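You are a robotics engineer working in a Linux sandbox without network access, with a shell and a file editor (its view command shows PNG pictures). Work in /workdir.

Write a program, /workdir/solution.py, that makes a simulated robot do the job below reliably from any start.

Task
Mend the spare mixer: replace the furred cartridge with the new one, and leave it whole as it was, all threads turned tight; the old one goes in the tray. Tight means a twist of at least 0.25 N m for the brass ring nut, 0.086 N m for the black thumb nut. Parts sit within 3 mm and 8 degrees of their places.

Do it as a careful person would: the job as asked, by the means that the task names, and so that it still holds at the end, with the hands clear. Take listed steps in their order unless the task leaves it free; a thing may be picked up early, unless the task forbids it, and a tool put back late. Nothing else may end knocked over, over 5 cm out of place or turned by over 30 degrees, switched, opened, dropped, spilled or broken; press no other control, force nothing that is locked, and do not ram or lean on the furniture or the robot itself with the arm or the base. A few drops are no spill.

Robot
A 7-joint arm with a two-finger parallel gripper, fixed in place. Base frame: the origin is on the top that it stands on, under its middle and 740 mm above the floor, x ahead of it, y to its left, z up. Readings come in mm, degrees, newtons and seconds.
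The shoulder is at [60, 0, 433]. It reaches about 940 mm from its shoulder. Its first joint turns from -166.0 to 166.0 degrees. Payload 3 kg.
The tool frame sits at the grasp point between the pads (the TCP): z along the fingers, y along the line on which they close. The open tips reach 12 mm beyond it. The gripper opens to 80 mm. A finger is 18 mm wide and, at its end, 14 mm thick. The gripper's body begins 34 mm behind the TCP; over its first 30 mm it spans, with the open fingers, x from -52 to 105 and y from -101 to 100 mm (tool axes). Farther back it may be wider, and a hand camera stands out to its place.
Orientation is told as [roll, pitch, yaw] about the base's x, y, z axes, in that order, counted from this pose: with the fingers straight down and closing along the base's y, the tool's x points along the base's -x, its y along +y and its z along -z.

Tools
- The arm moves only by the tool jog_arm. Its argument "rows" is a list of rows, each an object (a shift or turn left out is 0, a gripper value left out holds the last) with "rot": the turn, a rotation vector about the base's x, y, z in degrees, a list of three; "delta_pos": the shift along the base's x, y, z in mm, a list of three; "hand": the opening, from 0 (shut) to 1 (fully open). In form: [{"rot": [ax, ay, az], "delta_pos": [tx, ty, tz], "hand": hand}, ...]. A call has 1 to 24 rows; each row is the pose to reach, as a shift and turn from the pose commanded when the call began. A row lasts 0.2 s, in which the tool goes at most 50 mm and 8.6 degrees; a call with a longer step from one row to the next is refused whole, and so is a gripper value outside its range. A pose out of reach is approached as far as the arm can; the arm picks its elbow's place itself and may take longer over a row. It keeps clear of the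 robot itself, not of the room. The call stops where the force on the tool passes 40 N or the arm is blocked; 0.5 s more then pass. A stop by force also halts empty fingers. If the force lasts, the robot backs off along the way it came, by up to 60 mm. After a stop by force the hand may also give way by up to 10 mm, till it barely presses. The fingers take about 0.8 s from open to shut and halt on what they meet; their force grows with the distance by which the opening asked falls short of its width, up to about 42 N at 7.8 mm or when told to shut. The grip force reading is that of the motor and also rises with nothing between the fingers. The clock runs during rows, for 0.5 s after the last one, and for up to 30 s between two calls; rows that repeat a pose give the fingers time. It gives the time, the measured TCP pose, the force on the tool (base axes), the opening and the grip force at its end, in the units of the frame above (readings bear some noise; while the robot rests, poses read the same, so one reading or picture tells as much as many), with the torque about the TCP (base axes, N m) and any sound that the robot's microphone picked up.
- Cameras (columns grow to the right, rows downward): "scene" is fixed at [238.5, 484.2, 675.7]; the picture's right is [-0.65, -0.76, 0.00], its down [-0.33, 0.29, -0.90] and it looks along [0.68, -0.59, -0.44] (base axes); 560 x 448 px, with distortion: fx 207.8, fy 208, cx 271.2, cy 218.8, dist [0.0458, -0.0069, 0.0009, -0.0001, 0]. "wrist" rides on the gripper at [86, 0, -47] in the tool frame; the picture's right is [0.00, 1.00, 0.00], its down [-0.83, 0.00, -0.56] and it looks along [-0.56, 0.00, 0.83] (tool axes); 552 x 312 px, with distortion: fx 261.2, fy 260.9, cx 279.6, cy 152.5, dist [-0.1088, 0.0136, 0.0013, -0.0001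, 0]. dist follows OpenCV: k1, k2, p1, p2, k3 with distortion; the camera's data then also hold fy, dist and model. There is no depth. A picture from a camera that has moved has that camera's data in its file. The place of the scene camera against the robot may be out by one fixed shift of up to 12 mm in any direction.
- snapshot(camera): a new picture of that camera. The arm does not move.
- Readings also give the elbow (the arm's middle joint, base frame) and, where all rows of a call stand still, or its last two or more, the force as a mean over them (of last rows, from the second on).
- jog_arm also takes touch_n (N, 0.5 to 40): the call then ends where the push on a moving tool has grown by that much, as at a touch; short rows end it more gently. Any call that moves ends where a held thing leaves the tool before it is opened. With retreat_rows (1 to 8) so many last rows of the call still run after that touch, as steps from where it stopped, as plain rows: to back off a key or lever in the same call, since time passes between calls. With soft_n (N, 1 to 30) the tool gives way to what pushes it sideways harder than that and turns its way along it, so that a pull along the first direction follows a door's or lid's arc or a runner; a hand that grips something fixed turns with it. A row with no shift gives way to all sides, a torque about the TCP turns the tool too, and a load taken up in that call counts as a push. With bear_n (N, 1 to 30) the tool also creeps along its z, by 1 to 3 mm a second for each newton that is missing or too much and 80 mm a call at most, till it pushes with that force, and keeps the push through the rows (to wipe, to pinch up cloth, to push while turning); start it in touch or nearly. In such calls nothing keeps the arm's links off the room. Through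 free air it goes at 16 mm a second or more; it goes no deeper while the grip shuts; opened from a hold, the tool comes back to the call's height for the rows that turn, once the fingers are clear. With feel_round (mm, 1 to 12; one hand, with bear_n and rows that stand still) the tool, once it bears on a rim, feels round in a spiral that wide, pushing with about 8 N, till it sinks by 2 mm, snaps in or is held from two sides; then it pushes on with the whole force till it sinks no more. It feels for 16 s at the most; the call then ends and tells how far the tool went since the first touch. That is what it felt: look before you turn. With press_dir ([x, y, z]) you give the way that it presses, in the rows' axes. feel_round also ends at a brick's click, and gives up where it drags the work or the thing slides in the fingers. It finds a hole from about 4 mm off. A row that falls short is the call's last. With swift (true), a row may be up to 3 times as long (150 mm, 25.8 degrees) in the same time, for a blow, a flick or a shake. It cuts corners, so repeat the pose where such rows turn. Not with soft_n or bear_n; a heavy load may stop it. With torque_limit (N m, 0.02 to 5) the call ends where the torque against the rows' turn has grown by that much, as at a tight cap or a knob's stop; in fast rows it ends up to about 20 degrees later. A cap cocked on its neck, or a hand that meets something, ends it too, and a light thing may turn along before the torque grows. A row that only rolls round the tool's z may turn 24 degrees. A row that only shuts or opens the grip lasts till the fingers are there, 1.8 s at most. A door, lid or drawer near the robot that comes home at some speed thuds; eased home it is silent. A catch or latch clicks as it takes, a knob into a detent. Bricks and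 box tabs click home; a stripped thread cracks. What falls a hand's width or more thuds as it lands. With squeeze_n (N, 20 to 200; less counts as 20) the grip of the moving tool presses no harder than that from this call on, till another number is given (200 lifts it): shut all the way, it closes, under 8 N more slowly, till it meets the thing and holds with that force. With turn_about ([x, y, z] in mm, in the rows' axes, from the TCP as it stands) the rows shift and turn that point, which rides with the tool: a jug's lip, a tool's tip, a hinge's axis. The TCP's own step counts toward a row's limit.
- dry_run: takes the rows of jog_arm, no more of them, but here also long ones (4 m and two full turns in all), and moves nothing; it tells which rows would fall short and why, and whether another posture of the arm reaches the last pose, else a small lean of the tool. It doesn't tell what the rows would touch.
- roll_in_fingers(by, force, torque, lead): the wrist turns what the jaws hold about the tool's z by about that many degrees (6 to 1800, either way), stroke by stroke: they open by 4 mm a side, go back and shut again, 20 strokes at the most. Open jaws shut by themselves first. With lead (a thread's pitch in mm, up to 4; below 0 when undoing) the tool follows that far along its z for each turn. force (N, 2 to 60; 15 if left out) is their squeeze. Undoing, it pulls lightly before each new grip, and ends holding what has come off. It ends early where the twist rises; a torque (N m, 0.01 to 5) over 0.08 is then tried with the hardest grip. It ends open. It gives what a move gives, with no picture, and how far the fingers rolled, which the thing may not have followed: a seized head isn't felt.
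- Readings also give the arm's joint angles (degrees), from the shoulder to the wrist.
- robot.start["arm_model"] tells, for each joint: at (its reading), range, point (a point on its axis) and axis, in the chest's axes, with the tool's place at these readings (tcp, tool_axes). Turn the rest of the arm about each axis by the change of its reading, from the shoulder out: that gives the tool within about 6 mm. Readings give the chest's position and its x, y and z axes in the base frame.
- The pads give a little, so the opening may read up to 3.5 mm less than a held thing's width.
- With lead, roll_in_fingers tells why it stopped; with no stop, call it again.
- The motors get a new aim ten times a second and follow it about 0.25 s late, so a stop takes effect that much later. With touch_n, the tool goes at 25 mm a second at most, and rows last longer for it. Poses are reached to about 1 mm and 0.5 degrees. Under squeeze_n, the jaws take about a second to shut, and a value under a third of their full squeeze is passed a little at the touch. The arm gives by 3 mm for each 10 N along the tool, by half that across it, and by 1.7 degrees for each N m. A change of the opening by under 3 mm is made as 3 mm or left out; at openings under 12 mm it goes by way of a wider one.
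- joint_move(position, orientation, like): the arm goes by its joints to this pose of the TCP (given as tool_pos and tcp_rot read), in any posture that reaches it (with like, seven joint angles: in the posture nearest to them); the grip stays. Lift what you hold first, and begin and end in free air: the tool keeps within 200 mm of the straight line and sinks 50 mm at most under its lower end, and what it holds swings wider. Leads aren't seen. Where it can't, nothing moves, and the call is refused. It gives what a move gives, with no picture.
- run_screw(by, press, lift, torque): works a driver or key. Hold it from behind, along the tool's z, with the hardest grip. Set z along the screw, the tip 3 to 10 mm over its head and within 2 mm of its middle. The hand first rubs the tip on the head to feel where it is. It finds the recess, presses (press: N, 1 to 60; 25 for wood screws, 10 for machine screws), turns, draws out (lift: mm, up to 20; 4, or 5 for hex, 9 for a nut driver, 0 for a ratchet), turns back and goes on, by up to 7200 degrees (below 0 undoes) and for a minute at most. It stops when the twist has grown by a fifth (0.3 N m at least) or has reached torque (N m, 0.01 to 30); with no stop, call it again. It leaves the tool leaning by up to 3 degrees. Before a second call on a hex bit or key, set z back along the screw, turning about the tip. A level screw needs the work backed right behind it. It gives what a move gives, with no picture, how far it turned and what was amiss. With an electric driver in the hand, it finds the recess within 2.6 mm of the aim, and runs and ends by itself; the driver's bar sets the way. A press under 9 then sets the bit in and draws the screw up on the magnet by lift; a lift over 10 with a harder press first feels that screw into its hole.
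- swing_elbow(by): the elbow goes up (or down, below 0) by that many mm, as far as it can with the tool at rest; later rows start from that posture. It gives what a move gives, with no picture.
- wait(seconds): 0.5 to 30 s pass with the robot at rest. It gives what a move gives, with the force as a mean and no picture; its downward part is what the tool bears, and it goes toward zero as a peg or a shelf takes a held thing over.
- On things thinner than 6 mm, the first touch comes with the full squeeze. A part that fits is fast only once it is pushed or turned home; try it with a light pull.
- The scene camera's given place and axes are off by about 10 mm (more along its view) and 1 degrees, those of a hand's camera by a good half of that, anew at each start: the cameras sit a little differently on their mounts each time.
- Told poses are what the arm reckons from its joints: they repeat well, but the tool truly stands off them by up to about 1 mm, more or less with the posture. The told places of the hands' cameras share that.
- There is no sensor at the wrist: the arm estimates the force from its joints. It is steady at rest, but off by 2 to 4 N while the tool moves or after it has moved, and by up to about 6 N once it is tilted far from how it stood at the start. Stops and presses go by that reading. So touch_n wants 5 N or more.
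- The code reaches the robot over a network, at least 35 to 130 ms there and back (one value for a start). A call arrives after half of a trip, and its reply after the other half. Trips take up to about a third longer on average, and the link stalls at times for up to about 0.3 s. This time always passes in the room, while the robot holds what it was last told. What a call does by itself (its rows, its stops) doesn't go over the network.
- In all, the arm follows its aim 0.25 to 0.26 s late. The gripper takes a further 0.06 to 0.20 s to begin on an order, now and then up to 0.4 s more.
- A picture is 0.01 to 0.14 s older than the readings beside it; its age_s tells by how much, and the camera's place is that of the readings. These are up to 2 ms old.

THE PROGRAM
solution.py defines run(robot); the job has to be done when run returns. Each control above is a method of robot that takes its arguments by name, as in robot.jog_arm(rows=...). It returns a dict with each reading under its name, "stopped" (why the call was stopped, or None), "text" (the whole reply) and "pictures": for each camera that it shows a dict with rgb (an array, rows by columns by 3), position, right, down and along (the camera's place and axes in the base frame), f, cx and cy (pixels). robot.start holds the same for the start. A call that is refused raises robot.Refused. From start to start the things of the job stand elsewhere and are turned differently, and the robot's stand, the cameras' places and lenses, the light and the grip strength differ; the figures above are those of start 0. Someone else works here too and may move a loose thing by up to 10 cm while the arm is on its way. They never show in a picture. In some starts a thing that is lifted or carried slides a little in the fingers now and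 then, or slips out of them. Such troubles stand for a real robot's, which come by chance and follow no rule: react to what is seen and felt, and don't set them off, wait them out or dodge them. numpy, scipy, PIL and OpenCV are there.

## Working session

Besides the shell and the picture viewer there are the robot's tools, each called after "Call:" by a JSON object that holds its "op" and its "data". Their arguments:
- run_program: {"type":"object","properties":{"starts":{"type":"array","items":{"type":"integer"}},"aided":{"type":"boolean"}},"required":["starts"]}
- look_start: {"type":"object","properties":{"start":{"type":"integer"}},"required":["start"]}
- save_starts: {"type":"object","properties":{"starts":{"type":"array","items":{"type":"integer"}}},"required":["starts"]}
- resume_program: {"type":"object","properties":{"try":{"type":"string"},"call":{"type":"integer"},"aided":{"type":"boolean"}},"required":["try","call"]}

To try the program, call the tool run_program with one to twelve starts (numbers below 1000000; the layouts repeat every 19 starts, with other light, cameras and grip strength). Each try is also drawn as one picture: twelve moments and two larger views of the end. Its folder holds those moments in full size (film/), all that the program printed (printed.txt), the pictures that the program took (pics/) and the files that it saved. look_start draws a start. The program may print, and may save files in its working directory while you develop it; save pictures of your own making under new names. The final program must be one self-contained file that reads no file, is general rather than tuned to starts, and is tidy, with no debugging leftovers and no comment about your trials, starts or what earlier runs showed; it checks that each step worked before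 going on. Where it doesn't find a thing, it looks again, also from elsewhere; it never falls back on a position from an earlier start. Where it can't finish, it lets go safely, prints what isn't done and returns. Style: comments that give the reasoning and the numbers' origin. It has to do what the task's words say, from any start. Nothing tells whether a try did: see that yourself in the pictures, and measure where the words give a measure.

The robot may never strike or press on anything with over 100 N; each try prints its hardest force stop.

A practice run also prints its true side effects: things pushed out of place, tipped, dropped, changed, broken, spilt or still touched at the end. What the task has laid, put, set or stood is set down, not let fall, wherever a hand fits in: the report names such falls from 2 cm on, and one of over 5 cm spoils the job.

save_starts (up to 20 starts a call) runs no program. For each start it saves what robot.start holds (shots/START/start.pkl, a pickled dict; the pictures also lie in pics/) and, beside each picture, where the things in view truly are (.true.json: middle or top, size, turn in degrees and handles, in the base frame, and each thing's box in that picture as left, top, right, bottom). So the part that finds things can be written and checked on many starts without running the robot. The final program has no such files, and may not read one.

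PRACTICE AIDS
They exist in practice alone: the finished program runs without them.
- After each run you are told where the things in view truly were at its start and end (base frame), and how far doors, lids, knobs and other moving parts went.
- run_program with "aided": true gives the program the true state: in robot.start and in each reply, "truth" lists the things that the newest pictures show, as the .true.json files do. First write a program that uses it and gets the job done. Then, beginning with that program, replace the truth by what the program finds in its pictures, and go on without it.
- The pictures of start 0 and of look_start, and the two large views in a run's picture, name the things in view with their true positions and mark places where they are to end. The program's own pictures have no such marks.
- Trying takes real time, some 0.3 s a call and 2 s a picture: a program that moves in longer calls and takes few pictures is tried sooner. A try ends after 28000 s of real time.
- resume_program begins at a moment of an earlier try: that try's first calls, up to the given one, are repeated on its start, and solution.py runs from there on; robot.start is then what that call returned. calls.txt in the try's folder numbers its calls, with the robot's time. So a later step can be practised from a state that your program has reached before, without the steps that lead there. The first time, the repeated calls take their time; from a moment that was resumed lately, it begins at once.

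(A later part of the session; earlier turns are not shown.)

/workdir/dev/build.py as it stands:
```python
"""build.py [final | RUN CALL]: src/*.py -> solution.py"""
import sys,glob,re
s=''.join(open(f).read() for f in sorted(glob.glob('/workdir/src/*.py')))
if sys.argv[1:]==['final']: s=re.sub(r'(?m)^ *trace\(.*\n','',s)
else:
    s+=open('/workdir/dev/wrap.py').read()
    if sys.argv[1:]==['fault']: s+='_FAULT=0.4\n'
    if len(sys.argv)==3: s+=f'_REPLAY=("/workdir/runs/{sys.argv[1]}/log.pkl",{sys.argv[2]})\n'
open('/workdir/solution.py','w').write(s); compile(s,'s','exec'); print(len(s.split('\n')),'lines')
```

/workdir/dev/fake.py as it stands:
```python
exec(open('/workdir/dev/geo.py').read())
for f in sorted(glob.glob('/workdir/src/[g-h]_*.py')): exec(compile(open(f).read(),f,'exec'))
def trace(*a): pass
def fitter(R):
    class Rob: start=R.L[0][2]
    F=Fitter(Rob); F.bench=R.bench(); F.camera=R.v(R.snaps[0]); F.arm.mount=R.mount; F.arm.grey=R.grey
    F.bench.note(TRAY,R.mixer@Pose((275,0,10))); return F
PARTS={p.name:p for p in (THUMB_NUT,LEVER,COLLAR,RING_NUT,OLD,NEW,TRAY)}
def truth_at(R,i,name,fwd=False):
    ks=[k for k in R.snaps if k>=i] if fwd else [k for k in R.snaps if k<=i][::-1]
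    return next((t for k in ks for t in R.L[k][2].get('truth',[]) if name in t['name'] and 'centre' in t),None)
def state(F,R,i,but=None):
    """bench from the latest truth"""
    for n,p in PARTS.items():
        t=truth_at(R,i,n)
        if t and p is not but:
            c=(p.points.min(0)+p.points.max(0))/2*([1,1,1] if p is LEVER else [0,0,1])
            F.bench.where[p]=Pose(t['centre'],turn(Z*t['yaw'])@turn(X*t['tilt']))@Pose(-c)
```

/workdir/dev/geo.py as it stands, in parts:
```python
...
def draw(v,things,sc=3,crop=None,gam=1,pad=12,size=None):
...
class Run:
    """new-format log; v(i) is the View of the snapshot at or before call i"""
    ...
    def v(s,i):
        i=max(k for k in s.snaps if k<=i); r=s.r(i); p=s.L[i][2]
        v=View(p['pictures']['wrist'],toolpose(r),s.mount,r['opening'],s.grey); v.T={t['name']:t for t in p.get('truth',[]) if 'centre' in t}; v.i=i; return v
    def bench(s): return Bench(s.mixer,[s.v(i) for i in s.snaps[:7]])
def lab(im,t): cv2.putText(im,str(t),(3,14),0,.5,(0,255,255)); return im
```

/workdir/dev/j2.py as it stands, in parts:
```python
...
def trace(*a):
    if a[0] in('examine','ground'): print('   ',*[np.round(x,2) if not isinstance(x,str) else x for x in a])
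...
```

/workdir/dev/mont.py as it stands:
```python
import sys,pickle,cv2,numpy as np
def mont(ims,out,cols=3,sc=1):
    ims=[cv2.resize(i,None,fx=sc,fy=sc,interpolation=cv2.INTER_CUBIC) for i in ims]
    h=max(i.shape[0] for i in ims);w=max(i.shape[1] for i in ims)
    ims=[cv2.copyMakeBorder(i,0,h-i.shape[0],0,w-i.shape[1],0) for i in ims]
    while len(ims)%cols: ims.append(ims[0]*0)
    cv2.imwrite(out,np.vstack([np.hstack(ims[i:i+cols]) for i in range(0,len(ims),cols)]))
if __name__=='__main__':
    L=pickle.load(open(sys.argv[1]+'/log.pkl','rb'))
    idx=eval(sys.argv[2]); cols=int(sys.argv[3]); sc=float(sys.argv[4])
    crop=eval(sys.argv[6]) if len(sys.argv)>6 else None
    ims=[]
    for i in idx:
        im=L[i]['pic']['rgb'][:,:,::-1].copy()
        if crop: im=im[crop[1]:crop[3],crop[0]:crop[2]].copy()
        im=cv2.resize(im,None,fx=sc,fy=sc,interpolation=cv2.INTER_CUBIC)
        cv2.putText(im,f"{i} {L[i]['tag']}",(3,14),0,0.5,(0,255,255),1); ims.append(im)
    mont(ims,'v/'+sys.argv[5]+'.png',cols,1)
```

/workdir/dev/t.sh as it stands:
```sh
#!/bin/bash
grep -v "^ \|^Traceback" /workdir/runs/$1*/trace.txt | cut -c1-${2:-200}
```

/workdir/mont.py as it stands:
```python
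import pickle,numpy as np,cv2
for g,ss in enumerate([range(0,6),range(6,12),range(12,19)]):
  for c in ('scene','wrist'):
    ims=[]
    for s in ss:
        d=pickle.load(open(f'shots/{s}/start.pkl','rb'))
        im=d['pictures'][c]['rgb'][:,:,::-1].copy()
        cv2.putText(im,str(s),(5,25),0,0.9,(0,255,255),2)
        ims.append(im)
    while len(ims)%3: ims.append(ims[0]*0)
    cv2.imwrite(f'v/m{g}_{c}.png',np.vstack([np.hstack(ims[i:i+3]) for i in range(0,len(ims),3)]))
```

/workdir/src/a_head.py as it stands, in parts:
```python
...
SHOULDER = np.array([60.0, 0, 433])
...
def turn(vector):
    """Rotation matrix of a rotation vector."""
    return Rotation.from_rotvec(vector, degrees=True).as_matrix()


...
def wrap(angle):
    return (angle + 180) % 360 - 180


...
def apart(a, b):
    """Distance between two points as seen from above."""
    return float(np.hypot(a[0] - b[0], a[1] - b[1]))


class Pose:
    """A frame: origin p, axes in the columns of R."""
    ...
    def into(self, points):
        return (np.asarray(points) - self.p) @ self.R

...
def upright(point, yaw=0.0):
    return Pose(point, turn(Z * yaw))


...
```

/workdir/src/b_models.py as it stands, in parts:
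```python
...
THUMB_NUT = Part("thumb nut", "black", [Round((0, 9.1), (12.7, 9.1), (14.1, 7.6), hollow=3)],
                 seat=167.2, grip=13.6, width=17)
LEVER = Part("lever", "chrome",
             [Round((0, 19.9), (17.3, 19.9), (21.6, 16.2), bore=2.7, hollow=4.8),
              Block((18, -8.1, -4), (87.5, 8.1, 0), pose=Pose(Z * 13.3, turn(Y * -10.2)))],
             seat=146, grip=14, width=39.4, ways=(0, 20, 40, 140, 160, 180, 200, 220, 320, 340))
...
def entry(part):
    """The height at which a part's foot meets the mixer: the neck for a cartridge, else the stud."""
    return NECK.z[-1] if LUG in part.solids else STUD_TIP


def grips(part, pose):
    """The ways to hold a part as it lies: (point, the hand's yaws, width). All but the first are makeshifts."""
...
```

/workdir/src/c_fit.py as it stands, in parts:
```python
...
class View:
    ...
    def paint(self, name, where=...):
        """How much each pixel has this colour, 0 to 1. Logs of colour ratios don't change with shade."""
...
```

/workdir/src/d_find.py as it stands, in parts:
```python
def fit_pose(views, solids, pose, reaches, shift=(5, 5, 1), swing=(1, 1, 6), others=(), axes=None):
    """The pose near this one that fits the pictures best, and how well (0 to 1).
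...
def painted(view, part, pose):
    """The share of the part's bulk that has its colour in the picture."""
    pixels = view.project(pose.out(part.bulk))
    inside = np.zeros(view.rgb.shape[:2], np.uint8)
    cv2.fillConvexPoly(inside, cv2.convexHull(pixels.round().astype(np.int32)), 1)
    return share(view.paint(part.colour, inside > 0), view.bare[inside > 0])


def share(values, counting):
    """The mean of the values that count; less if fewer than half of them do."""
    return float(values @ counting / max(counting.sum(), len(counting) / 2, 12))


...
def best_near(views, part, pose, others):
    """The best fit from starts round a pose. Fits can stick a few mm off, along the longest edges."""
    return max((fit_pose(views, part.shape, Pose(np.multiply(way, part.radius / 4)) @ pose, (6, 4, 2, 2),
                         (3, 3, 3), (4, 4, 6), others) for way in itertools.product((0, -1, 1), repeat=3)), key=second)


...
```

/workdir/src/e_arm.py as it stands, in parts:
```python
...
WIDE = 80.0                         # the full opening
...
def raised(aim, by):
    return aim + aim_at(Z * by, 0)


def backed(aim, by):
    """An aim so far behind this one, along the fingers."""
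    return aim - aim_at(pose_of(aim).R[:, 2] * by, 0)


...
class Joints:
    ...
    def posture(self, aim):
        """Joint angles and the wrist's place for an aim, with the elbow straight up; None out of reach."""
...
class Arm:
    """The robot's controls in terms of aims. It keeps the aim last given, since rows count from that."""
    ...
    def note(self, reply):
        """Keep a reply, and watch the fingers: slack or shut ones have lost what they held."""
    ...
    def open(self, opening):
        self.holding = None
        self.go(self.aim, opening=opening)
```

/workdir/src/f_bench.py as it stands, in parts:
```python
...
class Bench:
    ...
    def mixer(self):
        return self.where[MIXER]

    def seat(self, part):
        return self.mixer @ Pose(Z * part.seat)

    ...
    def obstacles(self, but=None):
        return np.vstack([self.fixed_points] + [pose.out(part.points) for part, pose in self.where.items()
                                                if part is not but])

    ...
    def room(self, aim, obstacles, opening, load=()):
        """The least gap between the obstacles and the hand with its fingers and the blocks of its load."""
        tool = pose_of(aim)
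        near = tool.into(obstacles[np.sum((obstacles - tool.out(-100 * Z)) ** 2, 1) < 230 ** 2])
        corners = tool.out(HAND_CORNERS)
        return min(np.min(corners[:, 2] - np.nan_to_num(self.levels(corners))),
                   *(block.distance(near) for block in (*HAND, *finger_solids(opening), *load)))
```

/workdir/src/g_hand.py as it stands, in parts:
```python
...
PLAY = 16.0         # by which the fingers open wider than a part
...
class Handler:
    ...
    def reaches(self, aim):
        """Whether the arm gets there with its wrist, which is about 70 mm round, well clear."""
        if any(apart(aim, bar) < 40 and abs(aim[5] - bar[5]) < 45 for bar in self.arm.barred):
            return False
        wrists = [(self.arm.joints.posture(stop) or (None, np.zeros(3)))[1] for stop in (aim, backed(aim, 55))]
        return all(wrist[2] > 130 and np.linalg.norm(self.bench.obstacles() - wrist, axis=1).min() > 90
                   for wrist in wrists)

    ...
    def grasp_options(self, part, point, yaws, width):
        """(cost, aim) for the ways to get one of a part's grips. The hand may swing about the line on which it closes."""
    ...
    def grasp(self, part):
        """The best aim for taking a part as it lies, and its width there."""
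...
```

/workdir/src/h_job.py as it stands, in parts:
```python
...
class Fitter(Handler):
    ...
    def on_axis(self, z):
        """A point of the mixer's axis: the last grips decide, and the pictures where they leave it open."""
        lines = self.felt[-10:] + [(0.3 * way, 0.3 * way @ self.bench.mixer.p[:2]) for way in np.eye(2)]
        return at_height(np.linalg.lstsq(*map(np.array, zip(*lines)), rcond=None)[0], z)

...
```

View /workdir/v/a.png

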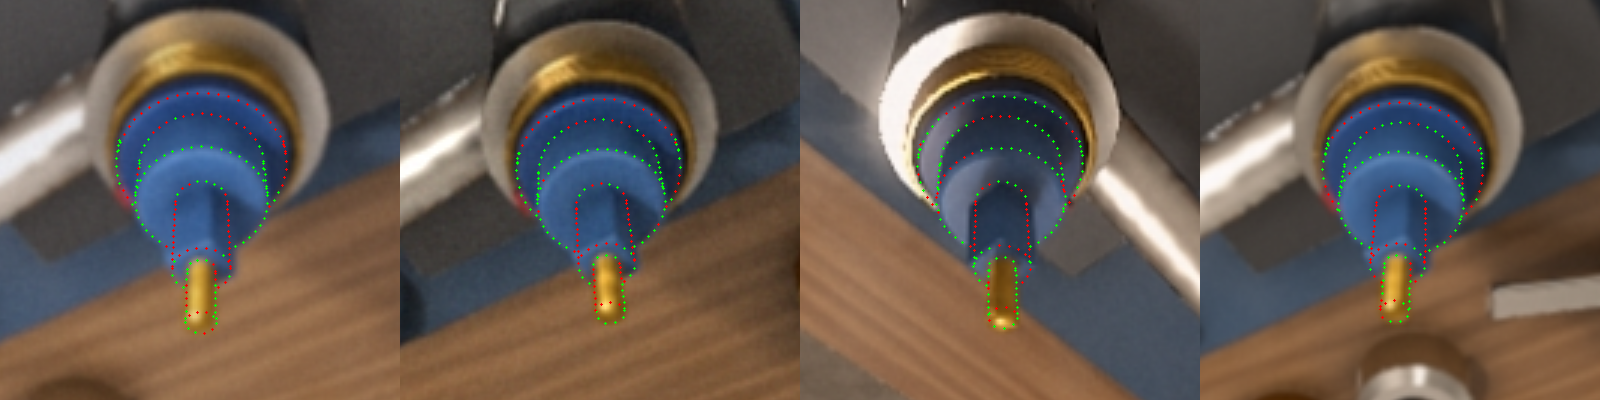

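```bash
cd /workdir && python - <<'E'
import sys; sys.path.insert(0,'/workdir/dev'); from ed import ed
ed('d','''    """The share of the part's bulk that has its colour in the picture."""''','''    """How far the part's bulk has its colour, 0 to 1. Mirroring sides and bores may leave only a third of it."""''',
'''    return share(view.paint(part.colour, inside > 0), view.bare[inside > 0])''','''    return min(1, share(view.paint(part.colour, inside > 0), view.bare[inside > 0]) / 0.3)''',
'''    """How sure it is that the part is there. Mirroring sides and bores leave a third in its colour."""''','''    """How sure it is, by its edges and colour, that the part is there."""''',
''' * min(1, painted(view, part, pose) / 0.3)''',''' * painted(view, part, pose)''')
ed('h',('        pose, _ = max((fit_pose(views, part.solids','    # ---- taking apart'),'''        guesses = [Pose(self.on_axis(z), bench.mixer.R @ attitude)
                   for z in np.arange(part.seat, entry(part) + 3, 6) for attitude in attitudes]
        pose, score = max((fit_pose(views, part.solids, guess, (8, 5, 3, 2), (3, 3, 3), (3, 3, 5), others)
                           for guess in guesses), key=second)
        if pose.tilt > 6:
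            pose, score = best_near(views, part, pose, others)
        trace("seated", part.name, score, [painted(view, part, pose) for view in views], pose.p - bench.seat(part).p, pose.tilt, wrap(pose.yaw - bench.mixer.yaw))
        return score * max(painted(view, part, pose) for view in views), pose

''')
E
python dev/build.py fault
```

```text
1896 lines
```

Call:
{"op": "run_program", "data": {"starts": [92,93,94,95,96,97,98,99,100,101,102,103], "aided": true}}

```text
start 92: the program ran to its end; ended at 156 s after 81 calls; force stops 0; side effects: none; picture: runs/022_start92/film.png
truly, at the start (base frame, mm): new cartridge middle [233.0, 566.0, 50.0], turned 84.0 degrees; chrome tap lever middle [240.0, 403.0, 161.0], turned 90.0 degrees; chrome collar middle [240.0, 370.0, 127.0], turned 90.0 degrees; black thumb nut middle [240.0, 370.0, 174.0], turned 90.0 degrees; tray top [240.0, 645.0, 14.0], turned 90.0 degrees; tap leaflet middle [-95.0, 455.0, 133.0], turned 72.0 degrees; spare mixer middle [240.0, 401.0, 67.0], turned 90.0 degrees
truly, at the end (base frame, mm): new cartridge middle [233.0, 566.0, 50.0], turned 84.0 degrees; chrome tap lever middle [240.0, 404.0, 160.0], turned 90.0 degrees; chrome collar middle [240.0, 370.0, 127.0], turned 90.0 degrees; black thumb nut middle [238.0, 291.0, 17.0], turned 141.0 degrees; furred cartridge middle [240.0, 371.0, 135.0], turned 90.0 degrees; tray top [240.0, 645.0, 14.0], turned 90.0 degrees; spare mixer middle [240.0, 401.0, 67.0], turned 90.0 degrees; tap parts board middle [240.0, 400.0, 5.0], turned 90.0 degrees; tray middle [240.0, 645.0, 24.0], turned 90.0 degrees; tap leaflet middle [-95.0, 455.0, 133.0], turned 72.0 degrees
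Setback: the thumb nut has slipped out of the fingers.
Stopped, since the hand can't get at the thumb nut. Not done: thumb nut taken off, lever taken off, collar taken off, ring nut taken off, furred cartridge put in the tray, new cartridge fitted, ring nut fitted, collar fitted, lever fitted, thumb nut fitted
81 156s END cpu 31.47

start 93: the program ran to its end; ended at 783 s after 422 calls; force stops 0; side effects: none; picture: runs/022_start93/film.png
truly, at the start (base frame, mm): new cartridge middle [359.0, 694.0, 40.0], turned 148.0 degrees; chrome tap lever middle [240.0, 503.0, 161.0], turned 90.0 degrees; chrome collar middle [240.0, 470.0, 127.0], turned 90.0 degrees; tray top [240.0, 745.0, 14.0], turned 90.0 degrees
truly, at the end (base frame, mm): chrome tap lever middle [240.0, 504.0, 161.0], turned 90.0 degrees; chrome collar middle [240.0, 470.0, 127.0], turned 90.0 degrees; black thumb nut middle [240.0, 470.0, 174.0], turned -172.0 degrees; furred cartridge middle [239.0, 746.0, 54.0], turned 90.0 degrees; tray top [240.0, 745.0, 14.0], turned 90.0 degrees; spare mixer middle [240.0, 501.0, 67.0], turned 90.0 degrees; tap parts board middle [240.0, 500.0, 5.0], turned 90.0 degrees; tap leaflet middle [-44.0, 538.0, 133.0], turned 98.0 degrees; tray middle [240.0, 745.0, 24.0], turned 90.0 degrees
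Setback: the lever has slipped out of the fingers.
The mixer is mended.
422 782s END cpu 49.42

start 94: the program ran to its end; ended at 239 s after 125 calls; force stops 0; side effects: none; picture: runs/022_start94/film.png
truly, at the start (base frame, mm): new cartridge middle [413.0, 645.0, 40.0], turned 180.0 degrees; chrome tap lever middle [290.0, 503.0, 161.0], turned 90.0 degrees; chrome collar middle [290.0, 470.0, 127.0], turned 90.0 degrees; black thumb nut middle [290.0, 470.0, 174.0], turned 90.0 degrees; tray top [290.0, 745.0, 14.0], turned 90.0 degrees
truly, at the end (base frame, mm): new cartridge middle [413.0, 645.0, 40.0], turned 180.0 degrees; chrome tap lever middle [207.0, 504.0, 25.0], turned 90.0 degrees; chrome collar middle [290.0, 470.0, 127.0], turned 90.0 degrees; black thumb nut middle [350.0, 311.0, 17.0], turned 71.0 degrees; furred cartridge middle [290.0, 471.0, 135.0], turned 90.0 degrees; tray top [290.0, 745.0, 14.0], turned 90.0 degrees; spare mixer middle [290.0, 501.0, 67.0], turned 90.0 degrees; tap parts board middle [290.0, 500.0, 5.0], turned 90.0 degrees; tap leaflet middle [-105.0, 528.0, 133.0], turned 109.0 degrees; tray middle [290.0, 745.0, 24.0], turned 90.0 degrees
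Setback: the thumb nut has slipped out of the fingers.
Setback: the lever has slipped out of the fingers.
Stopped, since the hand can't get at the lever. Not done: lever taken off, collar taken off, ring nut taken off, furred cartridge put in the tray, new cartridge fitted, ring nut fitted, collar fitted, lever fitted, thumb nut fitted
125 239s END cpu 43.50

start 95: the program ran to its end; ended at 1095 s after 613 calls; force stops 0; side effects: none; picture: runs/022_start95/film.png
truly, at the start (base frame, mm): new cartridge middle [655.0, 203.0, 40.0], turned 30.0 degrees; chrome tap lever middle [490.0, 222.0, 161.0], turned 45.0 degrees; chrome collar middle [467.0, 198.0, 127.0], turned 45.0 degrees; black thumb nut middle [467.0, 198.0, 174.0], turned 45.0 degrees; tray top [661.0, 393.0, 14.0], turned 45.0 degrees; spare mixer middle [489.0, 220.0, 67.0], turned 45.0 degrees
truly, at the end (base frame, mm): chrome tap lever middle [491.0, 222.0, 161.0], turned 46.0 degrees; chrome collar middle [467.0, 198.0, 127.0], turned -146.0 degrees; black thumb nut middle [467.0, 198.0, 174.0], turned 18.0 degrees; furred cartridge middle [663.0, 392.0, 54.0], turned 45.0 degrees; tray top [661.0, 393.0, 14.0], turned 45.0 degrees; spare mixer middle [489.0, 220.0, 67.0], turned 45.0 degrees; tap parts board middle [488.0, 219.0, 5.0], turned 45.0 degrees; tap leaflet middle [181.0, 380.0, 133.0], turned 27.0 degrees; tray middle [661.0, 393.0, 24.0], turned 45.0 degrees
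Setback: the lever has slipped out of the fingers.
Setback: the collar has slipped out of the fingers.
Setback: the ring nut has slipped out of the fingers.
Setback: the thumb nut has slipped out of the fingers.
The mixer is mended.
613 1095s END cpu 128.41

start 96: the program ran to its end; ended at 196 s after 101 calls; force stops 0; side effects: none; picture: runs/022_start96/film.png
truly, at the start (base frame, mm): new cartridge middle [441.0, 551.0, 17.0], turned 97.0 degrees; chrome tap lever middle [290.0, 453.0, 161.0], turned 90.0 degrees; chrome collar middle [290.0, 420.0, 127.0], turned 90.0 degrees; black thumb nut middle [290.0, 420.0, 174.0], turned 90.0 degrees; tray top [290.0, 695.0, 14.0], turned 90.0 degrees; spare mixer middle [290.0, 451.0, 67.0], turned 90.0 degrees; tap parts board middle [290.0, 450.0, 5.0], turned 90.0 degrees; tap leaflet middle [9.0, 550.0, 133.0], turned 89.0 degrees; tray middle [290.0, 695.0, 24.0], turned 90.0 degrees
truly, at the end (base frame, mm): new cartridge middle [352.0, 260.0, 50.0], turned -60.0 degrees; chrome tap lever middle [290.0, 454.0, 160.0], turned 90.0 degrees; chrome collar middle [290.0, 420.0, 127.0], turned 90.0 degrees; black thumb nut middle [239.0, 472.0, 42.0], turned -173.0 degrees; furred cartridge middle [290.0, 421.0, 135.0], turned 90.0 degrees; tray top [290.0, 695.0, 14.0], turned 90.0 degrees; spare mixer middle [290.0, 451.0, 67.0], turned 90.0 degrees; tap parts board middle [290.0, 450.0, 5.0], turned 90.0 degrees; tap leaflet middle [9.0, 550.0, 133.0], turned 89.0 degrees; tray middle [290.0, 695.0, 24.0], turned 90.0 degrees
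Setback: the thumb nut has slipped out of the fingers.
Stopped, since the hand can't get at the thumb nut. Not done: thumb nut taken off, lever taken off, collar taken off, ring nut taken off, furred cartridge put in the tray, new cartridge fitted, ring nut fitted, collar fitted, lever fitted, thumb nut fitted
101 196s END cpu 41.47

start 97: the program ran to its end; ended at 773 s after 463 calls; force stops 0; side effects: none; picture: runs/022_start97/film.png
truly, at the start (base frame, mm): new cartridge middle [361.0, 598.0, 40.0], turned 49.0 degrees; chrome tap lever middle [240.0, 503.0, 161.0], turned 90.0 degrees; chrome collar middle [240.0, 470.0, 127.0], turned 90.0 degrees; black thumb nut middle [240.0, 470.0, 174.0], turned 90.0 degrees; tray top [240.0, 745.0, 14.0], turned 90.0 degrees; spare mixer middle [240.0, 501.0, 67.0], turned 90.0 degrees; tap parts board middle [240.0, 500.0, 5.0], turned 90.0 degrees
truly, at the end (base frame, mm): chrome tap lever middle [239.0, 504.0, 161.0], turned 91.0 degrees; chrome collar middle [240.0, 470.0, 127.0], turned 90.0 degrees; black thumb nut middle [240.0, 470.0, 174.0], turned -152.0 degrees; furred cartridge middle [239.0, 748.0, 54.0], turned 91.0 degrees; tray top [240.0, 745.0, 14.0], turned 90.0 degrees; spare mixer middle [240.0, 501.0, 67.0], turned 90.0 degrees; tap parts board middle [240.0, 500.0, 5.0], turned 90.0 degrees; tray middle [240.0, 745.0, 24.0], turned 90.0 degrees
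Setback: the thumb nut has slipped out of the fingers.
Setback: the furred cartridge has slipped out of the fingers.
Setback: the lever has slipped out of the fingers.
The mixer is mended.
463 773s END cpu 56.83

start 98: the program ran to its end; ended at 826 s after 491 calls; force stops 0; side effects: none; picture: runs/022_start98/film.png
truly, at the start (base frame, mm): new cartridge middle [426.0, 528.0, 40.0], turned 115.0 degrees; chrome tap lever middle [290.0, 403.0, 161.0], turned 90.0 degrees; chrome collar middle [290.0, 370.0, 127.0], turned 90.0 degrees; black thumb nut middle [290.0, 370.0, 174.0], turned 90.0 degrees; tray top [290.0, 645.0, 14.0], turned 90.0 degrees; spare mixer middle [290.0, 401.0, 67.0], turned 90.0 degrees; tap leaflet middle [-61.0, 491.0, 133.0], turned 80.0 degrees
truly, at the end (base frame, mm): chrome tap lever middle [290.0, 404.0, 161.0], turned 89.0 degrees; chrome collar middle [290.0, 370.0, 127.0], turned 90.0 degrees; black thumb nut middle [290.0, 370.0, 174.0], turned -176.0 degrees; furred cartridge middle [292.0, 646.0, 54.0], turned 90.0 degrees; tray top [290.0, 645.0, 14.0], turned 90.0 degrees; spare mixer middle [290.0, 401.0, 67.0], turned 90.0 degrees; tap parts board middle [290.0, 400.0, 5.0], turned 90.0 degrees; tray middle [290.0, 645.0, 24.0], turned 90.0 degrees; tap leaflet middle [-61.0, 491.0, 133.0], turned 80.0 degrees
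Setback: the ring nut has slipped out of the fingers.
Setback: the furred cartridge has slipped out of the fingers.
Setback: the new cartridge has slipped out of the fingers.
The mixer is mended.
491 826s END cpu 69.88

start 99: the program ran to its end; ended at 488 s after 248 calls; force stops 0; side effects: none; picture: runs/022_start99/film.png
truly, at the start (base frame, mm): new cartridge middle [397.0, 558.0, 19.0], turned -89.0 degrees; chrome tap lever middle [240.0, 403.0, 161.0], turned 90.0 degrees; chrome collar middle [240.0, 370.0, 127.0], turned 90.0 degrees
truly, at the end (base frame, mm): new cartridge middle [79.0, 442.0, 40.0], turned 85.0 degrees; chrome tap lever middle [75.0, 633.0, 15.0], turned 90.0 degrees; brass ring nut middle [299.0, 539.0, 18.0], turned 72.0 degrees; chrome collar middle [181.0, 529.0, 24.0], turned 88.0 degrees; black thumb nut middle [-44.0, 500.0, 7.0], turned -178.0 degrees; furred cartridge middle [92.0, 476.0, 19.0], turned -134.0 degrees; tray top [240.0, 645.0, 14.0], turned 90.0 degrees; spare mixer middle [240.0, 401.0, 67.0], turned 90.0 degrees; tap parts board middle [240.0, 400.0, 5.0], turned 90.0 degrees; tap leaflet middle [-163.0, 448.0, 133.0], turned 95.0 degrees; tray middle [240.0, 645.0, 24.0], turned 90.0 degrees
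Setback: the thumb nut has slipped out of the fingers.
Setback: the furred cartridge has slipped out of the fingers.
Stopped, since the furred cartridge is nowhere to be seen. Not done: furred cartridge put in the tray, new cartridge fitted, ring nut fitted, collar fitted, lever fitted, thumb nut fitted
248 488s END cpu 90.47

start 100: the program ran to its end; ended at 779 s after 438 calls; force stops 0; side effects: none; picture: runs/022_start100/film.png
truly, at the start (base frame, mm): new cartridge middle [244.0, 440.0, 50.0], turned 68.0 degrees; chrome tap lever middle [340.0, 453.0, 161.0], turned 90.0 degrees; chrome collar middle [340.0, 420.0, 127.0], turned 90.0 degrees; black thumb nut middle [340.0, 420.0, 174.0], turned 90.0 degrees; tray top [340.0, 695.0, 14.0], turned 90.0 degrees; spare mixer middle [340.0, 451.0, 67.0], turned 90.0 degrees
truly, at the end (base frame, mm): chrome tap lever middle [340.0, 454.0, 161.0], turned 91.0 degrees; chrome collar middle [340.0, 420.0, 127.0], turned 87.0 degrees; black thumb nut middle [340.0, 420.0, 174.0], turned -4.0 degrees; furred cartridge middle [340.0, 694.0, 54.0], turned 89.0 degrees; tray top [340.0, 695.0, 14.0], turned 90.0 degrees; spare mixer middle [340.0, 451.0, 67.0], turned 90.0 degrees; tap parts board middle [340.0, 450.0, 5.0], turned 90.0 degrees; tray middle [340.0, 695.0, 24.0], turned 90.0 degrees; tap leaflet middle [-20.0, 458.0, 133.0], turned 72.0 degrees
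Setback: the thumb nut has slipped out of the fingers.
Setback: the ring nut has slipped out of the fingers.
Setback: the furred cartridge has slipped out of the fingers.
The mixer is mended.
438 779s END cpu 71.38

start 101: the program ran to its end; ended at 870 s after 506 calls; force stops 0; side effects: none; picture: runs/022_start101/film.png
truly, at the start (base frame, mm): new cartridge middle [345.0, 637.0, 50.0], turned 27.0 degrees; chrome tap lever middle [340.0, 503.0, 161.0], turned 90.0 degrees; chrome collar middle [340.0, 470.0, 127.0], turned 90.0 degrees; black thumb nut middle [340.0, 470.0, 174.0], turned 90.0 degrees; tray top [340.0, 745.0, 14.0], turned 90.0 degrees; tap leaflet middle [65.0, 443.0, 133.0], turned 94.0 degrees; spare mixer middle [340.0, 501.0, 67.0], turned 90.0 degrees; tap parts board middle [340.0, 500.0, 5.0], turned 90.0 degrees
truly, at the end (base frame, mm): chrome tap lever middle [340.0, 504.0, 161.0], turned 90.0 degrees; chrome collar middle [340.0, 470.0, 127.0], turned 175.0 degrees; black thumb nut middle [340.0, 470.0, 174.0], turned 167.0 degrees; furred cartridge middle [327.0, 740.0, 54.0], turned 91.0 degrees; tray top [340.0, 745.0, 14.0], turned 90.0 degrees; spare mixer middle [340.0, 501.0, 67.0], turned 90.0 degrees; tap parts board middle [340.0, 500.0, 5.0], turned 90.0 degrees; tap leaflet middle [65.0, 443.0, 133.0], turned 94.0 degrees; tray middle [340.0, 745.0, 24.0], turned 90.0 degrees
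Setback: the thumb nut has slipped out of the fingers.
Setback: the thumb nut isn't where it was.
Setback: the ring nut has slipped out of the fingers.
Setback: the collar has slipped out of the fingers.
The mixer is mended.
506 870s END cpu 64.19

start 102: the program ran to its end; ended at 860 s after 467 calls; force stops 0; side effects: none; picture: runs/022_start102/film.png
truly, at the start (base frame, mm): new cartridge middle [252.0, 637.0, 50.0], turned 29.0 degrees; chrome tap lever middle [190.0, 503.0, 161.0], turned 90.0 degrees; chrome collar middle [190.0, 470.0, 127.0], turned 90.0 degrees; black thumb nut middle [190.0, 470.0, 174.0], turned 90.0 degrees; tray top [190.0, 745.0, 14.0], turned 90.0 degrees
truly, at the end (base frame, mm): chrome tap lever middle [190.0, 504.0, 160.0], turned 89.0 degrees; chrome collar middle [190.0, 470.0, 127.0], turned -180.0 degrees; black thumb nut middle [-84.0, 437.0, 7.0], turned 90.0 degrees; furred cartridge middle [191.0, 747.0, 54.0], turned 90.0 degrees; tray top [190.0, 745.0, 14.0], turned 90.0 degrees; tap leaflet middle [-200.0, 552.0, 133.0], turned 93.0 degrees; spare mixer middle [190.0, 502.0, 67.0], turned 90.0 degrees; tap parts board middle [190.0, 500.0, 5.0], turned 90.0 degrees; tray middle [190.0, 745.0, 24.0], turned 90.0 degrees
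Setback: the new cartridge has slipped out of the fingers.
Setback: the collar has slipped out of the fingers.
Setback: the thumb nut has slipped out of the fingers.
Stopped, since the hand can't get at the thumb nut. Not done: thumb nut fitted
467 860s END cpu 100.10

start 103: the program ran to its end; ended at 156 s after 83 calls; force stops 0; side effects: none; picture: runs/022_start103/film.png
truly, at the start (base frame, mm): new cartridge middle [471.0, 541.0, 40.0], turned 86.0 degrees; chrome tap lever middle [340.0, 453.0, 161.0], turned 90.0 degrees; chrome collar middle [340.0, 420.0, 127.0], turned 90.0 degrees; black thumb nut middle [340.0, 420.0, 174.0], turned 90.0 degrees; tray top [340.0, 695.0, 14.0], turned 90.0 degrees; tap leaflet middle [1.0, 563.0, 133.0], turned 82.0 degrees; spare mixer middle [340.0, 451.0, 67.0], turned 90.0 degrees; tap parts board middle [340.0, 450.0, 5.0], turned 90.0 degrees
truly, at the end (base frame, mm): new cartridge middle [471.0, 541.0, 40.0], turned 86.0 degrees; chrome tap lever middle [340.0, 454.0, 160.0], turned 90.0 degrees; chrome collar middle [340.0, 420.0, 127.0], turned 90.0 degrees; black thumb nut middle [341.0, 351.0, 17.0], turned 179.0 degrees; furred cartridge middle [340.0, 421.0, 135.0], turned 90.0 degrees; tray top [340.0, 695.0, 14.0], turned 90.0 degrees; spare mixer middle [340.0, 451.0, 67.0], turned 90.0 degrees; tap parts board middle [340.0, 450.0, 5.0], turned 90.0 degrees; tray middle [340.0, 695.0, 24.0], turned 90.0 degrees; tap leaflet middle [1.0, 563.0, 133.0], turned 82.0 degrees
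Setback: the thumb nut has slipped out of the fingers.
Stopped, since the hand can't get at the thumb nut. Not done: thumb nut taken off, lever taken off, collar taken off, ring nut taken off, furred cartridge put in the tray, new cartridge fitted, ring nut fitted, collar fitted, lever fitted, thumb nut fitted
83 156s END cpu 33.51
```

```bash
cd /workdir; for s in 92 94 96 102 103; do dev/t.sh 022_start$s/ 150 2>/dev/null | tail -4 | head -2; grep "examine" runs/022_start$s/trace.txt | tail -1; done; cat dev/k8.py; cat dev/geo.py | head -70
```

```text
78 151s examine thumb nut [0.65 0.80] [238.2 290.9 10.0] 0.00 0.01
122 225s examine lever [0.81 0.75] [206.7 470.4 10.0] 0.00 89.87
100 192s examine thumb nut [0.78 0.81] [239.3 472.5 34.6] 0.00 -0.01
464 854s examine thumb nut [0.86 0.83] [-82.3 437.2 14.1] 180.00 -0.00
80 150s examine thumb nut [0.61 0.57] [340.9 351.2 10.0] 0.00 -0.02
"""graspability of plausible rest poses near the mixer"""
exec(open('/workdir/dev/fake.py').read())
from multiprocessing import Pool
def one(a):
    run,n=a; R=Run(run); part=PARTS[n]; F=fitter(R); B=F.bench; rng=np.random.default_rng(1)
    order=[OLD,RING_NUT,COLLAR,LEVER,THUMB_NUT]
    for q in order[order.index(OLD if part is NEW else part):]: del B.where[q]
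    res=[]
    while len(res)<40:
        uv=rng.uniform([-110,-110,0],[160,110,0]); p=R.mixer.out(uv); p[2]=B.level(p); tilt=rng.choice([0,90] if part is NEW else [0,0,180,90])
        pose=part.resting(turn(Z*rng.uniform(0,360))@turn(X*tilt),p)
        if any(s.holds(pl.into(pose.out(part.points)+.3*Z)).any() for S,pl in B.things(part)+[([BOARD],B.board)] for s in S): continue
        B.note(part,pose)
        try: a,w=F.grasp(part); r=1+(w!=part.width)
        except Trouble: r=0
        res.append((r,int(uv[0]),int(uv[1]),int(tilt)))
    return f'{run[-2:]} {n}: proper {sum(r[0]==1 for r in res)} makeshift {sum(r[0]==2 for r in res)} none {[r[1:] for r in res if not r[0]]}'
for s in Pool(2).map(one,[(r,n) for r in sys.argv[1:] for n in ('thumb nut','lever','collar','ring nut','new cartridge')],1): print(s)
import sys,pickle,glob,json,copy
sys.path.insert(0,'/workdir/dev')
for f in sorted(glob.glob('/workdir/src/[a-f]_*.py')): exec(compile(open(f).read(),f,'exec'))
from mont import mont
R0=np.diag([-1.,1,-1])
def toolpose(r): return Pose(r['tool_pos'],Rotation.from_euler('xyz',r['tcp_rot'],degrees=True).as_matrix()@R0)
def load(run,mount=None):
    V=[]
    for l in pickle.load(open(f'/workdir/runs/{run}/log.pkl','rb')):
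        v=View(l['pic'],toolpose(l['reading']),mount,l['reading']['opening']); v.tag=l['tag']; v.T={t['name']:t for t in l['snap'].get('truth',[]) if 'centre' in t}; V.append(v)
    return V
def moved(solids,z):
    out=[copy.copy(s) for s in solids]
    for s in out: s.pose=Pose((0,0,z))@s.pose
    return out
def draw(v,things,sc=3,crop=None,gam=1,pad=12,size=None):
    im=(255*(v.rgb[:,:,::-1]/255)**gam).astype('u1'); P=[v.outline(s,p)[1] for s,p in things]; A=np.vstack(P) if P else np.zeros((0,2))
    if crop is None: crop=(0,0,*v.size)
    if crop=='auto':
        if not len(A): A=np.array([[0,0],v.size])
        c=(A.min(0)+A.max(0))/2; h=(A.max(0)-A.min(0)).max()/2+pad; crop=(max(0,int(c[0]-h)),max(0,int(c[1]-h)),int(c[0]+h),int(c[1]+h))
        if size: sc=size/(2*h)
    im=cv2.resize(im[crop[1]:crop[3],crop[0]:crop[2]],None,fx=sc,fy=sc,interpolation=cv2.INTER_CUBIC)
    for q in (A-crop[:2]+.5)*sc-.5: cv2.circle(im,(int(round(q[0]*4)),int(round(q[1]*4))),4,(0,255,0),-1,16,2)
    return im
from scipy.spatial import cKDTree
def cal(st):
    p,R,q,S=pickle.load(open('/workdir/dev/cal.pkl','rb'))[st]; return Pose(p,R),Pose(q,S)
def fitdims(make,P,items,reaches=(3,2,2),prior=3):
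    """items: (view,pose,others)"""
    P=dict(P); K=list(P)
    for reach in reaches:
        J=[];r=[];W=[]
        for v,pose,oth in items:
            S=make(**P); pts,px,nm=v.outline(S,pose,oth,2)
            if not len(pts): continue
            off,w=v.nearest_edges(px,nm,reach); eye=pose.into(v.camera.p)
            def near(S):
                E=[s.edges(eye,.3) for s in S]; D=np.vstack([e[0] for e in E]); T=np.vstack([e[1] for e in E]); i=cKDTree(D).query(pts)[1]
                q=D[i]+T[i]*np.sum((pts-D[i])*T[i],1)[:,None]; return np.sum((v.project(pose.out(q))-px)*nm,1)
            b=near(S); J.append(np.stack([(near(make(**{**P,k:P[k]+.1}))-b)/.1 for k in K],1)); r.append(-off); W.append(w)
        J=np.vstack(J); r=np.concatenate(r); W=np.concatenate(W); d=np.zeros(len(K))
        for sc in np.geomspace(reach,max(.4,reach/5),6):
            t=W/(1+((r+J@d)/sc)**2)**2; H=J.T@(J*t[:,None])+np.eye(len(K))/prior**2; d=-np.linalg.solve(H,J.T@(t*r))
        for k,x in zip(K,d): P[k]+=x
    sd=np.sqrt(np.diag(np.linalg.inv(H)))
    print(' '.join(f'{k}={P[k]:.1f}({s:.1f})' for k,s in zip(K,sd)),'score',np.mean(np.minimum(1,2*W)*(abs(r+J@d)<.8)).round(2)); return P
class Run:
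    """new-format log; v(i) is the View of the snapshot at or before call i"""
    def __init__(s,name):
        s.dir=glob.glob(f'/workdir/runs/{name}')[0]; s.L=pickle.load(open(s.dir+'/log.pkl','rb')); s.snaps=[i for i,l in enumerate(s.L) if l[0]=='snapshot']
        s.mount=s.grey=None
        try: s.mount,s.mixer,s.grey=[Pose(*x) if isinstance(x,tuple) else x for x in pickle.load(open(f'/tmp/cal_{s.dir.split("/")[-1]}','rb'))]
        except FileNotFoundError:
            V=[s.v(i) for i in s.snaps[:7]]; b=find_board(V[:1]); q,_=find_mixer(V[:4],b); s.mixer,_=calibrate(V,q,[BOARD]+WHOLE,(5,3,2,2)); s.mount=V[0].mount; s.grey=board_grey(V[0],b)
            pickle.dump([(s.mount.p,s.mount.R),(s.mixer.p,s.mixer.R),s.grey],open(f'/tmp/cal_{s.dir.split("/")[-1]}','wb'))
    def r(s,i): return next(l[2] for l in s.L[i::-1] if isinstance(l[2],dict) and 'tool_pos' in l[2])
    def v(s,i):
        i=max(k for k in s.snaps if k<=i); r=s.r(i); p=s.L[i][2]
        v=View(p['pictures']['wrist'],toolpose(r),s.mount,r['opening'],s.grey); v.T={t['name']:t for t in p.get('truth',[]) if 'centre' in t}; v.i=i; return v
    def bench(s): return Bench(s.mixer,[s.v(i) for i in s.snaps[:7]])
def lab(im,t): cv2.putText(im,str(t),(3,14),0,.5,(0,255,255)); return im
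```

```bash
cd /workdir && cat > dev/l5.py <<'E'
exec(open('/workdir/dev/fake.py').read())
CASES=[('022_start92',THUMB_NUT,78,upright([238.2,290.9,10])),('022_start94',LEVER,122,upright([206.7,470.4,10],90)),('022_start96',THUMB_NUT,100,upright([239.3,472.5,34.6])),
 ('022_start102',THUMB_NUT,464,Pose([-82.3,437.2,14.1],turn(X*180))),('022_start103',THUMB_NUT,80,upright([340.9,351.2,10]))]
if __name__=='__main__':
  for name,part,i,pose in CASES:
    R=Run(name); F=fitter(R); state(F,R,i,part); B=F.bench; B.note(part,pose); ob=B.obstacles(part)
    print(name,B.mixer.into(pose.p).round(),'reach',apart(pose.p,SHOULDER))
    for point,yaws,width in grips(part,pose):
        O=sorted(F.grasp_options(part,point,yaws,width),key=first); print('  grip',width,len(O))
        for c,aim in O[:6]:
            way=((backed(aim,25),width+PLAY),(backed(aim,55),WIDE),(raised(backed(aim,55),40),WIDE))
            print('     ',round(c),aim.round(),[round(B.room(s,ob,o)) for s,o in way],F.reaches(aim),F.arm.joints.posture(aim) is not None)
    try: print('  ->',F.grasp(part))
    except Trouble as e: print('  ->',e)
E
python dev/l5.py; grep " put \|INJECT" runs/022_start102/trace.txt
```

```text
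022_start92 [-79.   2.  10.] reach 341.1422723732724
  grip 17 2
      -12 [238. 291.  25.  10.  -0.  90.] [12, 17, 26] False False
      -4 [238. 291.  26.  20.  -0.  90.] [8, 8, 38] False False
  -> the hand can't get at the thumb nut
022_start94 [ 0. 83. 10.] reach 492.7444063609449
  grip 39.4 0
  grip 16 0
  -> the hand can't get at the lever
022_start96 [52. 51. 35.] reach 505.375840340632
  grip 17 3
      1 [239. 472.  51.  -0. -20.   0.] [10, 24, 28] False False
      16 [239. 472.  51.  -0. -30.   0.] [21, 27, 36] False False
      36 [239. 472.  51.  -0. -40.   0.] [8, 3, 22] False False
  -> the hand can't get at the thumb nut
022_start102 [-32. 273.  14.] reach 459.77508631938724
  grip 17 0
  -> the hand can't get at the thumb nut
022_start103 [-69.  -1.  10.] reach 449.717967174984
  grip 17 1
      -7 [341. 351.  26.  20.  -0.  90.] [12, 26, 36] False False
  -> the hand can't get at the thumb nut
61 126s put thumb nut [115.5 639.9 22.0 0.00 0.00 90.2] 20.64
78 159s put lever [25.5 429.7 13.6 0.00 0.00 60.3] 22.03
95 189s put collar [25.5 565.2 22.5 -40.0 0.04 89.9] 19.99
139 270s put ring nut [25.6 639.5 20.3 -0.00 0.00 90.3] 24.62
161 314s put furred cartridge [191.8 744.1 76.5 0.00 0.00 180.1] 2.50
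182 349s INJECT new cartridge
209 408s put new cartridge [250.5 624.7 71.9 35.8 60.1 -30.8] 35.22
323 620s INJECT collar
421 770s INJECT thumb nut
422 773s !! jog_arm ft_torque: [0.01, 0.08, -0.09] | heard: thud | INJECTED: left the tool
```

```bash
cd /workdir && dev/t.sh 022_start99 170 | tail -22; python - <<'E'
exec(open('/workdir/dev/fake.py').read())
ims=[]
R=Run('022_start102'); F=fitter(R); print(F.bench.fixed[1][1].into([-82.3,437.2,0]))
for i in R.snaps[-2:]: ims.append(lab(draw(R.v(i),F.bench.fixed[1:],1,None,.8),i))
R=Run('022_start99')
for i in R.snaps[-10:]: ims.append(lab(draw(R.v(i),[],1,None,.8),i))
mont(ims,'/workdir/v/a.png',3)
E
```

```text
219 405s ground 0.43 0.42 0.50 1.42
219 405s examine furred cartridge [0.45] [114.5 467.0 -0.00] 0.00 0.02
222 411s sight furred cartridge ((0.43 [125.1 466.3 27.4] 87.99))
222 411s ground 0.31 0.44 0.50 111.56
222 411s examine furred cartridge [0.52 0.41] [125.6 468.5 29.9] 111.56 170.67
226 427s sight furred cartridge ((0.38 [329.0 749.9 17.5] 89.76) (0.35 [80.1 489.2 0.77] 1.33) (0.30 [69.3 488.5 16.7] 90.41))
226 427s ground 0.27 0.34 0.50 83.30
226 427s examine furred cartridge [0.38 0.38 0.25] [123.8 463.2 22.0] 83.30 -32.16
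229 438s sight furred cartridge ((0.38 [117.8 475.1 9.9] 1.04))
232 442s sight furred cartridge ((0.62 [132.1 468.1 25.4] 65.27) (0.55 [132.5 482.7 15.4] 65.35) (0.42 [136.8 453.2 -0.05] 0.27))
235 449s sight furred cartridge ()
238 456s sight furred cartridge ((0.43 [117.8 469.6 -0.87] 3.09) (0.35 [78.4 507.5 14.2] 64.97) (0.34 [127.3 474.3 8.41] 0.95))
238 456s ground 0.35 0.45 0.50 7.08
238 456s examine furred cartridge [0.42] [117.8 470.6 -3.64] 7.08 0.20
241 464s sight furred cartridge ((0.42 [121.7 459.5 27.9] 90.19) (0.30 [97.8 491.7 9.4] 1.40))
241 464s ground 0.29 0.44 0.50 83.64
241 464s examine furred cartridge [0.28 0.54] [119.1 458.7 23.4] 83.64 -41.34
245 479s sight furred cartridge ((0.21 [81.5 489.4 17.2] 88.58) (0.19 [73.8 492.1 18.4] 63.86) (0.17 [99.0 514.9 28.1] 112.50))
245 479s ground 0.26 0.36 0.50 83.25
245 479s examine furred cartridge [0.26 0.52 0.21] [118.9 458.6 23.1] 83.25 -41.44
245 479s TROUBLE the furred cartridge is nowhere to be seen
248 488s END cpu 90.47
[-1.20752678e+02 -1.29582683e+01  6.71207652e-06]
```

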